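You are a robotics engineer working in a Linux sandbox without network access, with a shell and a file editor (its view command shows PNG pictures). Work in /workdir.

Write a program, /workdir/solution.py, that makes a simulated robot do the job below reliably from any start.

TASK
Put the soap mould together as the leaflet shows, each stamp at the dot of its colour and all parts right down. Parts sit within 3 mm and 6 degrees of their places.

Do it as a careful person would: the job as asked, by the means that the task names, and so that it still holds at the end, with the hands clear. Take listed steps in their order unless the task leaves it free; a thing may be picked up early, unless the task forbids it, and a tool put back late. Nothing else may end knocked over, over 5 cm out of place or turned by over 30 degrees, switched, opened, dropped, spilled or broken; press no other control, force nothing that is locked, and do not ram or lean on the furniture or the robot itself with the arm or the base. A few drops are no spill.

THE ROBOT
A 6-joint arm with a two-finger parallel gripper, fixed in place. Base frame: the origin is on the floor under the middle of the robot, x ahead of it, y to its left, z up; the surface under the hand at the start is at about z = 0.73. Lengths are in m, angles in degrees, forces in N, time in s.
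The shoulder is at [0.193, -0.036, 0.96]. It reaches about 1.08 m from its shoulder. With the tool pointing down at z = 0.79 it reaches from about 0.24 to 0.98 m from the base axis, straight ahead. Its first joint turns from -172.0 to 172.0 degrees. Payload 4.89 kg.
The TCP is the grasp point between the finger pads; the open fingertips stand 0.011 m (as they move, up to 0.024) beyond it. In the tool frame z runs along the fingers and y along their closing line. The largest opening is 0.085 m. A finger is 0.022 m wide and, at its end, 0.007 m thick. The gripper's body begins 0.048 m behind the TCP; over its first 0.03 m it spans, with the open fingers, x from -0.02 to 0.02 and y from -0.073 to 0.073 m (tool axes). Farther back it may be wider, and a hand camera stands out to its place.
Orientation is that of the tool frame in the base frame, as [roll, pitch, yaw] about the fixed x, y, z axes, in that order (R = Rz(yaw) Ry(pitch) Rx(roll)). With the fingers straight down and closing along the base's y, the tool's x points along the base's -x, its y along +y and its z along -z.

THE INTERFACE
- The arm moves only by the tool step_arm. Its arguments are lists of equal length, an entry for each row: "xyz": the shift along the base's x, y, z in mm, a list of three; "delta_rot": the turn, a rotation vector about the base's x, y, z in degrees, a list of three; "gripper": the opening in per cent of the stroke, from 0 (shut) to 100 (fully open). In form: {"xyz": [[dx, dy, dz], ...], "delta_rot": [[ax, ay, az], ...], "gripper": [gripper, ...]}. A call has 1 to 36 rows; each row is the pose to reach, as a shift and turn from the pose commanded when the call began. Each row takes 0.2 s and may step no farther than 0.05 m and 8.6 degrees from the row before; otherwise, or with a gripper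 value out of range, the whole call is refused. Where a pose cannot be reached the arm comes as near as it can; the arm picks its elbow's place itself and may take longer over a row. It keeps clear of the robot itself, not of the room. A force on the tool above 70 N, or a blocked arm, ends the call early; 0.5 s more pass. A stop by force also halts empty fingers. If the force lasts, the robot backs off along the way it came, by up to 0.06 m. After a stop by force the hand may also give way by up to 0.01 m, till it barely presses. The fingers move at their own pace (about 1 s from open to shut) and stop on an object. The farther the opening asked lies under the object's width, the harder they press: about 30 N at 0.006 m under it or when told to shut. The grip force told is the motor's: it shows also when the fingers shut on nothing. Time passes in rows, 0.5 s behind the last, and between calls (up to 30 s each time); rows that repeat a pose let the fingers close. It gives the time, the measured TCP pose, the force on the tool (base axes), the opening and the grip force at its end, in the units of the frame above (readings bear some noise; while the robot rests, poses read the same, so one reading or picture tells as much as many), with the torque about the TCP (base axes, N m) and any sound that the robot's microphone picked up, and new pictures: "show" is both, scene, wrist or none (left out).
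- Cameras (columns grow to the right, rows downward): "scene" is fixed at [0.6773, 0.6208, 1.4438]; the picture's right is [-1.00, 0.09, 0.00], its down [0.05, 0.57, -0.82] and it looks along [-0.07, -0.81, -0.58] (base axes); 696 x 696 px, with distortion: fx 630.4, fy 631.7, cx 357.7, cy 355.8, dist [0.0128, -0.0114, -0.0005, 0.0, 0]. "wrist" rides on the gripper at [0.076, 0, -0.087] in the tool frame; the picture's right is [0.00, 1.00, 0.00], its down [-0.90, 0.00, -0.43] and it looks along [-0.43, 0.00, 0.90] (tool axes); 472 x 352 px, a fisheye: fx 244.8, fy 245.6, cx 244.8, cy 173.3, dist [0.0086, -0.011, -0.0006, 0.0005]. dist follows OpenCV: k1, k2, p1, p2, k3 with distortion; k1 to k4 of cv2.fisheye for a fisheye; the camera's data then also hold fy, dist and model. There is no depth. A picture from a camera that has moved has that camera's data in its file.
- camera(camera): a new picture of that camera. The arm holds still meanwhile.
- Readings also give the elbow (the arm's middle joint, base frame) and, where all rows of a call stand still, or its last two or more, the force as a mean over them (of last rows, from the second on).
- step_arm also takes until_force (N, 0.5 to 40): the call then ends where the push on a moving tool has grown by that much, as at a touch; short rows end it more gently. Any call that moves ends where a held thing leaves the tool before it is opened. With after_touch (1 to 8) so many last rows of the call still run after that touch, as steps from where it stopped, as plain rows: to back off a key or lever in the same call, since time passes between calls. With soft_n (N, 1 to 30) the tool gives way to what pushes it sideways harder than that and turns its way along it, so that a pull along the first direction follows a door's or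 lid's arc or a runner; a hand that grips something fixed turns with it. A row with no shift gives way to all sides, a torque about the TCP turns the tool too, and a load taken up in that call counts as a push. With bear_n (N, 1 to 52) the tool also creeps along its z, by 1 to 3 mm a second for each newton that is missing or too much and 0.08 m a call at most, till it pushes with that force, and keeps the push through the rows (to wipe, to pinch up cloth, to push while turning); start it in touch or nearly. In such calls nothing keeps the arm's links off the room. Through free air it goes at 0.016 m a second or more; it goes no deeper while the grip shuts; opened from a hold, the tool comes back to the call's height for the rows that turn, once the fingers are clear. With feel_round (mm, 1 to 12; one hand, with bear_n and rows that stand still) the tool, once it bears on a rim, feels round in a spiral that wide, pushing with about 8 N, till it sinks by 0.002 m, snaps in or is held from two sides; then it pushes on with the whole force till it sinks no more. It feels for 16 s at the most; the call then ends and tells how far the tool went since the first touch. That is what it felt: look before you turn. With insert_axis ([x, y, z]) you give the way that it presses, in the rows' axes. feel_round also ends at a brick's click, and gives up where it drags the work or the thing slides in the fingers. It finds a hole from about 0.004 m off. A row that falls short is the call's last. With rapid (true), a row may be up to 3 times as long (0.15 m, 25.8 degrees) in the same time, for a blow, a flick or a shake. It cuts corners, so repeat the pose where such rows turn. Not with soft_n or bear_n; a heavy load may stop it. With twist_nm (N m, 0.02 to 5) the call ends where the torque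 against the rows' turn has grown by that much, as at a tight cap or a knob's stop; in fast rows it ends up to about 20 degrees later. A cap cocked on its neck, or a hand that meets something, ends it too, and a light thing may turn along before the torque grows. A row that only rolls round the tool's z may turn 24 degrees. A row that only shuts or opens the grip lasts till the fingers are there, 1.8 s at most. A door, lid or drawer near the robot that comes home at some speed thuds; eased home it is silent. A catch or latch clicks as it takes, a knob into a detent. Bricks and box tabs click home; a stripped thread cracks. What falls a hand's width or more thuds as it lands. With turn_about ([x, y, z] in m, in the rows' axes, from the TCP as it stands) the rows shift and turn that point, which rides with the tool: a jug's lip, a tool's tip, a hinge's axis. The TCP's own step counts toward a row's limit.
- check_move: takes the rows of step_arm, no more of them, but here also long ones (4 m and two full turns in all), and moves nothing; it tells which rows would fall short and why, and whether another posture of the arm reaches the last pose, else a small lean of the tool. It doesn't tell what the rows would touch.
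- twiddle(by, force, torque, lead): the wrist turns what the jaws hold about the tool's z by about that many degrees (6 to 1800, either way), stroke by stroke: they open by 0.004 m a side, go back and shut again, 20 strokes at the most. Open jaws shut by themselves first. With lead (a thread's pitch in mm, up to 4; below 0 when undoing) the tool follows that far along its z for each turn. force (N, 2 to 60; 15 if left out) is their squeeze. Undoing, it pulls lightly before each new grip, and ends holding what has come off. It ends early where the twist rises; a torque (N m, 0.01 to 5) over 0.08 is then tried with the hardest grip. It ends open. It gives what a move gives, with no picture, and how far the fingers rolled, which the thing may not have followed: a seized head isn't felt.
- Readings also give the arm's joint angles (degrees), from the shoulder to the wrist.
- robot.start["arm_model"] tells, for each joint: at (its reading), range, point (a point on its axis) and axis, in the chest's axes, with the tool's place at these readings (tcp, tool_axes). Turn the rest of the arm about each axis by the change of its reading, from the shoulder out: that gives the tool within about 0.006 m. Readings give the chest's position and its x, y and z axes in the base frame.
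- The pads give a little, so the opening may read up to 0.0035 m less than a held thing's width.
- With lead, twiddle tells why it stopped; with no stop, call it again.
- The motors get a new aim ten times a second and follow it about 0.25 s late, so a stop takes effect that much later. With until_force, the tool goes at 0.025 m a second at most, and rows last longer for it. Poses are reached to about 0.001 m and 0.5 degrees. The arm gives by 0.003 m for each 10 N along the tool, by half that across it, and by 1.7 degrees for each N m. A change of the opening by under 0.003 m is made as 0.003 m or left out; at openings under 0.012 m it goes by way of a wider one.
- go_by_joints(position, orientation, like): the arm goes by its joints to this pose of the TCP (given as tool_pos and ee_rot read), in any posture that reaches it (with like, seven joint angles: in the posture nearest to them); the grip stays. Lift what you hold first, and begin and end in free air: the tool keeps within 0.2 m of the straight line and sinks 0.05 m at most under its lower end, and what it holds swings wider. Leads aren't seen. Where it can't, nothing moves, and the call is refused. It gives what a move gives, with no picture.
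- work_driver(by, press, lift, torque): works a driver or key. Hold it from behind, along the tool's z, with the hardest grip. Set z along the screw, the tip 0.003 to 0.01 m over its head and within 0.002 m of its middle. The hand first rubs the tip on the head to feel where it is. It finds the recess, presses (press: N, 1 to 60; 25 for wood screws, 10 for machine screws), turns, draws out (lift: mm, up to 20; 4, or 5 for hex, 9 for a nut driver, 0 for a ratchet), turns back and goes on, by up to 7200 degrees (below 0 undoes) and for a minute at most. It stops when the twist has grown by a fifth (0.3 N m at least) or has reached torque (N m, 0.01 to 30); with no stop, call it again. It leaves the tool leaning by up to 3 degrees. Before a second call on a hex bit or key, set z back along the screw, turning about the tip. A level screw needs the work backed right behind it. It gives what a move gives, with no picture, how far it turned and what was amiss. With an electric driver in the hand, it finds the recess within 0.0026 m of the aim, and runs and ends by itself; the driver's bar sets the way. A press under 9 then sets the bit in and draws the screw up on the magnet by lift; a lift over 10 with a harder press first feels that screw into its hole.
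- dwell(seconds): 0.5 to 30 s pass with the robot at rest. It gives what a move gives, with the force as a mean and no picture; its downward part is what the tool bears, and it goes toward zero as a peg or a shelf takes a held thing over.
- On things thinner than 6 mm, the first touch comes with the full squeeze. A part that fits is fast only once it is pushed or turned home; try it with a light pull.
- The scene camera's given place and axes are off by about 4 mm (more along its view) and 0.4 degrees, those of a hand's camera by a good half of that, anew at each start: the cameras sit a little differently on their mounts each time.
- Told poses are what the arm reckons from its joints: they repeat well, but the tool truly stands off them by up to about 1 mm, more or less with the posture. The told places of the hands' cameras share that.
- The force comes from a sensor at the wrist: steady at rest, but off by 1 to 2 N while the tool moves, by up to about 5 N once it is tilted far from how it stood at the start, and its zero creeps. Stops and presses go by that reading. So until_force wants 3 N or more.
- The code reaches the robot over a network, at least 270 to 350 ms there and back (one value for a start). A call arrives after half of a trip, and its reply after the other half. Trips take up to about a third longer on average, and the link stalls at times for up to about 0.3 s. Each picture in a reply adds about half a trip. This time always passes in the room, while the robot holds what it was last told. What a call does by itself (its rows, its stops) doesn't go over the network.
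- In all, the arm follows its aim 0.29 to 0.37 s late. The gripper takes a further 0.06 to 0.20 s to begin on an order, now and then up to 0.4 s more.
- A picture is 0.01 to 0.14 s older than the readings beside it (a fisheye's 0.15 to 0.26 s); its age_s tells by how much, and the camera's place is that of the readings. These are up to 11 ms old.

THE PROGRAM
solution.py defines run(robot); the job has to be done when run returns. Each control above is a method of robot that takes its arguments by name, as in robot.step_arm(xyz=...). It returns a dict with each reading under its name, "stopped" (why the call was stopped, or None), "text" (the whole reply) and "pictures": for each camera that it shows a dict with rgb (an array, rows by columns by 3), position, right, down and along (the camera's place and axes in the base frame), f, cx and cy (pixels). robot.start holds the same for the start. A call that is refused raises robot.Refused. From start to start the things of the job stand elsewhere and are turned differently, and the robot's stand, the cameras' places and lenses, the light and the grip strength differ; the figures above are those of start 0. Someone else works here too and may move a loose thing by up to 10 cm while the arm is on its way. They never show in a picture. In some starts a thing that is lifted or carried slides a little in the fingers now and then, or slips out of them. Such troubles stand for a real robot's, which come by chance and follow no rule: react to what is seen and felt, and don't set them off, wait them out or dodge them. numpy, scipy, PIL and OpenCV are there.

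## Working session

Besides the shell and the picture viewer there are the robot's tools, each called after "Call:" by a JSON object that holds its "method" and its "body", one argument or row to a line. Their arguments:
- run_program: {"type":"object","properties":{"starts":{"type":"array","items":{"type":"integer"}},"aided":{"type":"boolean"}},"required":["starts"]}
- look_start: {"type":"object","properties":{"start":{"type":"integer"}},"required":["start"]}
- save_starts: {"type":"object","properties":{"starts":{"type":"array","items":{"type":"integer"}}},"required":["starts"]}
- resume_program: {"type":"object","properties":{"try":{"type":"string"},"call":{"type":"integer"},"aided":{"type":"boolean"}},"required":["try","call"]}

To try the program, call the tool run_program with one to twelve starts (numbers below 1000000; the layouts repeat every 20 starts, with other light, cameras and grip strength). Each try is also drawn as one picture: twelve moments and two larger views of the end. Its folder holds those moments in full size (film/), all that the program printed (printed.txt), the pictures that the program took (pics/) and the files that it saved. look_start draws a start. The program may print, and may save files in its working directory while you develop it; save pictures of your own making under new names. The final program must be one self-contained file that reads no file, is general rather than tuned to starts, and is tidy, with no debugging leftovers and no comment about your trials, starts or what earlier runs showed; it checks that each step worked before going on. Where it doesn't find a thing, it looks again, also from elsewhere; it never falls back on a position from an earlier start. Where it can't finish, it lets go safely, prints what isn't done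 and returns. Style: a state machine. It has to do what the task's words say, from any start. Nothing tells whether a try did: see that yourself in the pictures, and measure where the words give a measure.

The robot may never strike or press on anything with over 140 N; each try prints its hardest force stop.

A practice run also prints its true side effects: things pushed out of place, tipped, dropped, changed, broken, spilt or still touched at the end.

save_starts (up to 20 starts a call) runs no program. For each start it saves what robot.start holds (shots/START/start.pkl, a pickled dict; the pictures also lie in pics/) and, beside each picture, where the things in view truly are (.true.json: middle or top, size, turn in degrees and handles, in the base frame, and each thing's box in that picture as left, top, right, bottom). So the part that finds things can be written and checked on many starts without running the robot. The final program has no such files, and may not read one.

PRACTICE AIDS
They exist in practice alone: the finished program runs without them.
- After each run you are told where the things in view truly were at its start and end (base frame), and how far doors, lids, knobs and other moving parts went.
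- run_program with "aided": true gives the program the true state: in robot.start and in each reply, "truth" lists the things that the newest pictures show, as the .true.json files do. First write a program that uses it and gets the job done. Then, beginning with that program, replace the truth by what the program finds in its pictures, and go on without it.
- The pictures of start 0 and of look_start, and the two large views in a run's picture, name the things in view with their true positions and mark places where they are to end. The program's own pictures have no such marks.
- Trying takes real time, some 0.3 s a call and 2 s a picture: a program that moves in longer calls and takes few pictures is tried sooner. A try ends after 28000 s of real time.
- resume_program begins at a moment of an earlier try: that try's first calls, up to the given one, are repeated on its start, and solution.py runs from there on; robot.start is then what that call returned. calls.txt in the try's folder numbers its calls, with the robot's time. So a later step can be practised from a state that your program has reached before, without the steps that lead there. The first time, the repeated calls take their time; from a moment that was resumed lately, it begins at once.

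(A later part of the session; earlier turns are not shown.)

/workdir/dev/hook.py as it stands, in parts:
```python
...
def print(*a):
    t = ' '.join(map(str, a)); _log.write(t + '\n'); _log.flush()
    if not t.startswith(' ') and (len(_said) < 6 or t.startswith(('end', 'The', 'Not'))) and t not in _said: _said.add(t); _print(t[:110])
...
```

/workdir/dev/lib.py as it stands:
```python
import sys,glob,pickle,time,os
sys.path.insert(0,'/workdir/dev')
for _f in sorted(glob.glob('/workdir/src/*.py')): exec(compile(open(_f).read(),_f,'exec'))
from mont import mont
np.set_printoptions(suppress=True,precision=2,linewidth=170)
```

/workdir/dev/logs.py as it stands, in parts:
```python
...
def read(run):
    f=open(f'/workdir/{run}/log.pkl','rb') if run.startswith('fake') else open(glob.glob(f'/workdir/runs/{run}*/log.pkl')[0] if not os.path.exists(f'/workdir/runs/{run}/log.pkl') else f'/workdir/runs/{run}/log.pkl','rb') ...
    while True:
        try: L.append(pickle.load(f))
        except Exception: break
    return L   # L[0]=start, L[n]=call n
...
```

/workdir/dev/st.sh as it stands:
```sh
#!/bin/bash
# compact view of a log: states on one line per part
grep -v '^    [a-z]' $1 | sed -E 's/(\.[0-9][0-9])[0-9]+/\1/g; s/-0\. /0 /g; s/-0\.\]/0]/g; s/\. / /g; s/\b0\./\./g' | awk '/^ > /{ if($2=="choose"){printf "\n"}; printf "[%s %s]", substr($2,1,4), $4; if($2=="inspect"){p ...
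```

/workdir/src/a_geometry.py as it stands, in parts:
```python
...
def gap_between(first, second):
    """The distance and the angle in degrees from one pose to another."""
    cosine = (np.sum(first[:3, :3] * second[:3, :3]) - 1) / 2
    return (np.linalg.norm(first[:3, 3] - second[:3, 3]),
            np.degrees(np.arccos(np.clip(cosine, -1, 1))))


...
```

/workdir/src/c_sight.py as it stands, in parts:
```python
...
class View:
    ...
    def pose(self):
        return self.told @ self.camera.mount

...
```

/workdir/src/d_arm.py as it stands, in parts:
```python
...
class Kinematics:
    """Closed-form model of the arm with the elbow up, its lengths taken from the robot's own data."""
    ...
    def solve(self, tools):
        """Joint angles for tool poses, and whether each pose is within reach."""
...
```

View /workdir/dev/a.png

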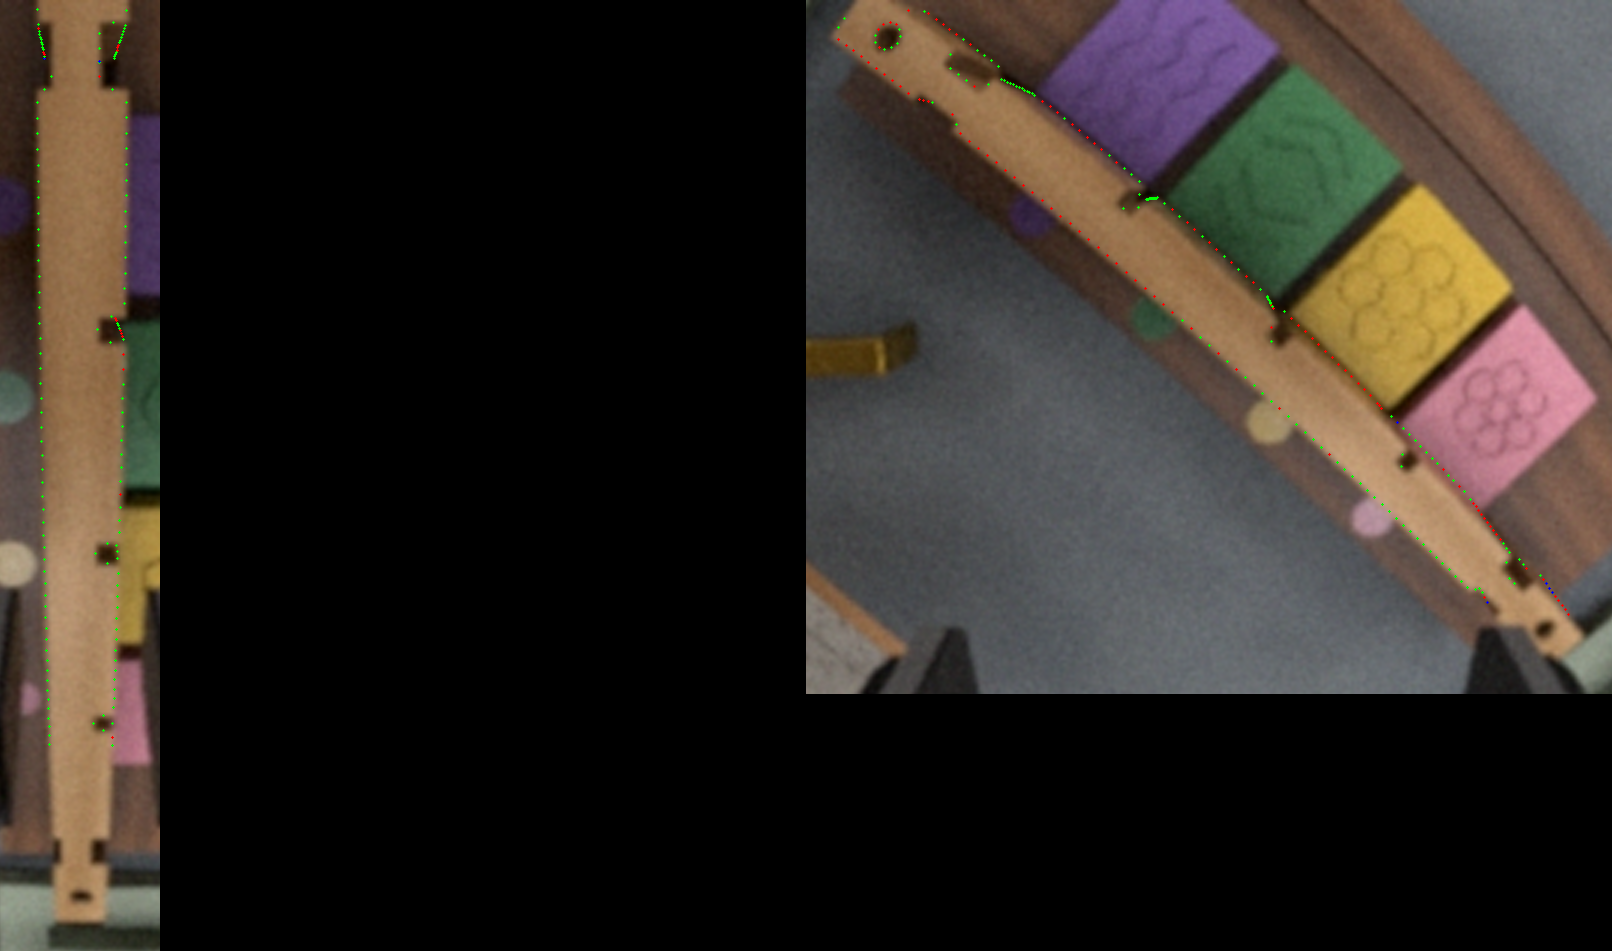

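```bash
cd /workdir && cat >> dev/logs.py <<'E'
def tool_of(o): return pose(np.array(o['tool_pos'])*1000,Rotation.from_euler('xyz',o['ee_rot'],degrees=True).as_matrix())
def aims(L):
    """(n, aim before, rows, tool after) per step call; aim is rebuilt as the program does"""
    aim=tool_of(L[0]); out=[]
    for n in range(1,len(L)-1):
        name,k,o,s=L[n]
        if name!='step_arm': continue
        if s.get('aim') is not None: aim=s['aim']
        rows=[pose(aim[:3,3]+d,Rotation.from_rotvec(r,degrees=True).as_matrix()@aim[:3,:3]) for d,r in zip(k['xyz'],k['delta_rot'])]; T=tool_of(o)
        out.append((n,aim,rows,T)); d,a=gap_between(T,rows[-1]); aim=T if o['stopped'] or d>8 or a>4 else rows[-1]
    return out
E
python3 - <<'E'
exec(open('dev/logs.py').read())
for run in ('011_start0','011_start2'):
    L=read(run); m=Kinematics(L[0]); rec=[]; stops=0
    for n,aim,rows,T in aims(L):
        o=L[n][2]
        if o['stopped'] or 'out of reach' in o['text']: stops+=1; continue
        J=np.degrees(m.solve(np.array([([aim]+rows)[-2],rows[-1],T]))[0]); rec.append((n,stops,J[1]-J[0],J[2]-J[1],T[:3,3]-rows[-1][:3,3],L[n][3]['state'],len(rows)))
    for a,b in ((0,0),(1,3),(4,99)):
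        E=np.array([r[4] for r in rec if a<=r[1]<=b]); print(run,a,len(E),E.mean(0),E.std(0))
    R=[r for r in rec if r[1]==0]
    D=np.array([r[2] for r in R]); E=np.array([r[3] for r in R])
    for j in range(6): print(j,'pos',E[D[:,j]>.05,j].mean().round(3),E[D[:,j]>.05,j].std().round(3),'neg',E[D[:,j]<-.05,j].mean().round(3),E[D[:,j]<-.05,j].std().round(3))
    for r in rec:
        if 36<r[0]<56 or 345<r[0]<362: print(r[0],r[5],r[6],r[4],r[3])
E
```

```text
011_start0 0 30 [-0.28 -0.22 -0.02] [0.24 0.39 0.3 ]
011_start0 1 85 [ 0.21 -0.32 -0.35] [0.53 0.36 0.32]
011_start0 4 257 [-0.04  0.21 -0.02] [0.51 0.52 0.36]
0 pos 0.003 0.113 neg -0.077 0.048
1 pos -0.017 0.09 neg 0.014 0.139
2 pos -0.001 0.223 neg -0.005 0.225
3 pos -0.011 0.26 neg -0.047 0.288
4 pos -0.045 0.113 neg 0.009 0.206
5 pos 0.004 0.172 neg -0.062 0.088
38 pick 2 [-0.24  0.03  0.04] [-0.04 -0.01  0.02  0.   -0.03 -0.03]
39 pick 13 [-0.39 -0.47 -0.07] [-0.15  0.02 -0.01  0.02 -0.25 -0.07]
40 pick 2 [-0.29 -0.47  0.25] [-0.12 -0.03  0.04  0.1  -0.21  0.06]
42 pick 10 [-0.02 -0.92 -0.33] [ 0.05  0.17 -0.33 -0.38  0.12 -0.14]
43 pick 2 [ 0.08 -0.82 -0.13] [ 0.06  0.14 -0.32 -0.4   0.12 -0.13]
44 lift 4 [ 0.18 -0.42  0.27] [ 0.07  0.07 -0.27 -0.41  0.12 -0.11]
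45 lift 3 [-0.02 -0.72  0.33] [ 0.05  0.12 -0.32 -0.41  0.12 -0.14]
47 carry 16 [-0.24 -0.21  0.26] [-0.11 -0.08  0.11  0.12 -0.19 -0.06]
48 carry 3 [-0.54 -0.41  0.32] [-0.02 -0.04  0.   -0.07  0.11  0.13]
50 insert 5 [-0.27 -0.23 -0.09] [-0.15 -0.07  0.22  0.34 -0.28 -0.16]
52 insert 1 [ 0.01 -0.03 -0.22] [-0.03  0.06 -0.14 -0.27 -0.06  0.03]
54 insert 2 [0. 0. 0.] [0. 0. 0. 0. 0. 0.]
55 insert 4 [ 0.12 -0.31  0.45] [-0.01 -0.07  0.1   0.23  0.01 -0.02]
346 pick 2 [ 0.68  0.43 -0.02] [0.1  0.02 0.04 0.32 0.14 0.02]
347 pick 11 [ 0.95  0.26 -0.01] [ 0.14  0.21 -0.45 -0.48  0.25  0.11]
349 pick 10 [1.03 0.13 0.44] [ 0.1   0.15 -0.44 -0.51  0.17 -0.06]
350 pick 2 [0.93 0.13 0.44] [ 0.09  0.14 -0.42 -0.5   0.17 -0.06]
351 lift 4 [1.03 0.93 0.24] [ 0.16  0.17 -0.42 -0.47  0.17  0.01]
352 lift 3 [ 0.63  1.03 -0.14] [ 0.14  0.2  -0.41 -0.52  0.13 -0.01]
354 carry 23 [0.84 0.91 0.77] [ 0.23  0.1  -0.44 -0.76  0.22 -0.06]
355 carry 3 [0.54 0.81 0.33] [ 0.1  -0.   -0.12 -0.27 -0.02  0.11]
357 insert 5 [0.93 0.83 0.06] [ 0.07  0.05 -0.19 -0.34 -0.13  0.21]
359 insert 1 [ 1.11  0.97 -0.07] [ 0.24  0.11 -0.27 -0.39  0.18  0.24]
361 insert 2 [0. 0. 0.] [0. 0. 0. 0. 0. 0.]
011_start2 0 81 [-0.29 -0.03  0.13] [0.26 0.32 0.54]
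011_start2 1 89 [0.08 0.15 0.05] [0.31 0.38 0.47]
011_start2 4 100 [-0.04  0.11 -0.12] [0.33 0.36 0.42]
0 pos -0.005 0.079 neg -0.082 0.091
1 pos -0.038 0.108 neg -0.043 0.082
2 pos 0.043 0.158 neg 0.022 0.156
3 pos -0.033 0.271 neg 0.005 0.251
4 pos -0.053 0.114 neg -0.049 0.161
5 pos -0.031 0.102 neg -0.018 0.2
37 pick 1 [-0.09 -0.19  0.11] [-0.04  0.03 -0.05 -0.09 -0.04  0.04]
38 pick 2 [ 0.01 -0.19  0.11] [-0.03  0.04 -0.06 -0.09 -0.04  0.05]
39 pick 17 [-0.37  0.19  0.52] [ 0.04 -0.06 -0.14 -0.39  0.12 -0.  ]
40 pick 2 [-0.07 -0.01 -0.13] [ 0.07  0.07 -0.15 -0.27  0.12 -0.07]
42 pick 10 [-0.32  0.29  0.49] [-0.1  -0.16  0.15  0.11 -0.12  0.03]
43 pick 2 [-0.22  0.29  0.59] [-0.09 -0.17  0.14  0.08 -0.12  0.05]
44 lift 4 [-0.52 -0.41 -0.11] [-0.17 -0.02  0.11  0.21 -0.12 -0.03]
45 lift 3 [-0.42 -0.11 -0.04] [-0.14 -0.08  0.13  0.16 -0.12 -0.  ]
47 carry 11 [-0.18  0.08 -0.28] [-0.01 -0.01  0.07  0.08 -0.02  0.09]
48 carry 3 [-0.48 -0.12 -0.3 ] [-0.04 -0.02  0.11  0.11 -0.02  0.05]
50 insert 5 [-0.34 -0.28  0.35] [ 0.03 -0.06  0.07  0.09  0.17  0.22]
52 insert 1 [-0.37 -0.34 -0.29] [-0.04  0.1  -0.26 -0.54  0.01  0.09]
53 insert 4 [-0.37 -0.34  2.11] [ 0.07 -0.32  0.34  0.49  0.3   0.31]
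54 insert 2 [-0.47 -0.34  2.01] [ 0.11 -0.33  0.4   0.62  0.42  0.25]
55 insert 4 [-0.51 -0.38 -0.27] [-0.04 -0.08  0.26  0.41  0.04  0.1 ]
347 insert 1 [ 0.11  0.15 -0.37] [-0.01  0.08 -0.09 -0.17 -0.06 -0.11]
349 recover 3 [-0.2  0.9 -0.2] [ 0.04 -0.06  0.13  0.07 -0.    0.04]
350 recover 2 [0.   0.7  0.01] [ 0.06 -0.1   0.18  0.23  0.03  0.06]
352 carry 1 [-0.61  0.26 -0.05] [-0.11 -0.16  0.3   0.3  -0.21 -0.22]
354 insert 5 [-0.62  0.4   0.03] [ 0.02 -0.25  0.51  0.74  0.1  -0.04]
356 insert 1 [-0.76  0.59 -0.44] [ 0.06 -0.14  0.35  0.43  0.18 -0.01]
358 recover 2 [-0.1 -0.3 -0.2] [-0.03  0.03 -0.    0.02  0.   -0.03]
359 recover 2 [-0.1   0.3  -0.05] [ 0.01 -0.03  0.05  0.02 -0.    0.01]
361 carry 1 [ 0.33 -0.4  -0.63] [-0.1   0.11 -0.07 -0.04 -0.23 -0.2 ]
```

```bash
cd /workdir && dev/st.sh runs/011_start0/log.txt 700 | tail -n +13 | cut -c1-700 | tail -7; grep -v '^ ' runs/011_start0/log.txt | tail -22 | uniq -c
```

```text
[choo 489][insp 489]wood long inspect: no free way[reco 491][surv 491] survey: no free way[reco 509][surv 509] bed .68 3179.31 [ .29 .3 0 0 0 -.21]
[choo 529][insp 529]wood long inspect: no free way[reco 531][surv 531] bed .72 2822.11 [-.06 -.25 0 0 0 .14]
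[choo 551][insp 551]wood long inspect: no free way[reco 551][surv 551] bed .67 2672.94 [ .24 .05 0 0 0 -.04]
[choo 571][insp 571]wood long inspect: no free way[reco 573][surv 573] bed .71 2932.75 [-.07 .02 0 0 0 -.02]
[choo 593][insp 593]wood long inspect: no free way[reco 593][surv 593] bed .66 2325.93 [ .09 -.11 0 0 0 .1 ] seat pink stamp [1.21 .82] [[ .93 .78 .83 .92 .71] [182 68 167 160 59 ]] seat long wall [1.6 3.13] [[ .61 .8 .79 .82 .77] [470 490 296 407 205 ]]
[choo 613][insp 613]wood long inspect long wall .71 [859.49 -6.63 760.24] [-.06 .07 1 ][pick 617] grip 16.0 16.0 20.6 [-.4 .1 -.2] [-.12 -1.01 .41 .06 -.07 .3 ][lift 623][carr 625] held .3 [-.23 .38 -.02 .08 -.04 .1 ] carry: no free way[reco 626][carr 627] held .37 [-.24 -.39 -.03 -.33 -.03 -.14] carry: no free way[reco 628][carr 629] held .4 [-.11 .28 -.03 .06 .16 .14] carry: no free way[reco 630][carr 631] held .44 [ .14 -.09 0 -.18 -.14 -.06] carry: no free way[reco 632][carr 633] held .39 [-.03 .05 -.04 -.05 -.07 .03] carry: no free way[reco 634][carr 635] held .3 [-.04 .12 .06 -.07 -.12 .02] carry: no free way[reco 636][carr 637] held .3 [-.21 -.13 -.02 -.14 .08 -.03] carry: no free way

      1 survey: no free way
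      1 verify: the long wall does not sit right
      1 insert: the long wall stopped 3 mm short of its seat
      1 verify: the long wall does not sit right
      2 insert: the long wall stopped 3 mm short of its seat
      1 inspect: no free way
      1 survey: no free way
      4 inspect: no free way
      8 carry: no free way
      1 Not done: long wall, pin, pin, pin, pin, short wall, short wall, divider, divider, divider, yoke, yoke
      1 end calls 640 pics 258 t 1147 cpu 73 loose 12
```

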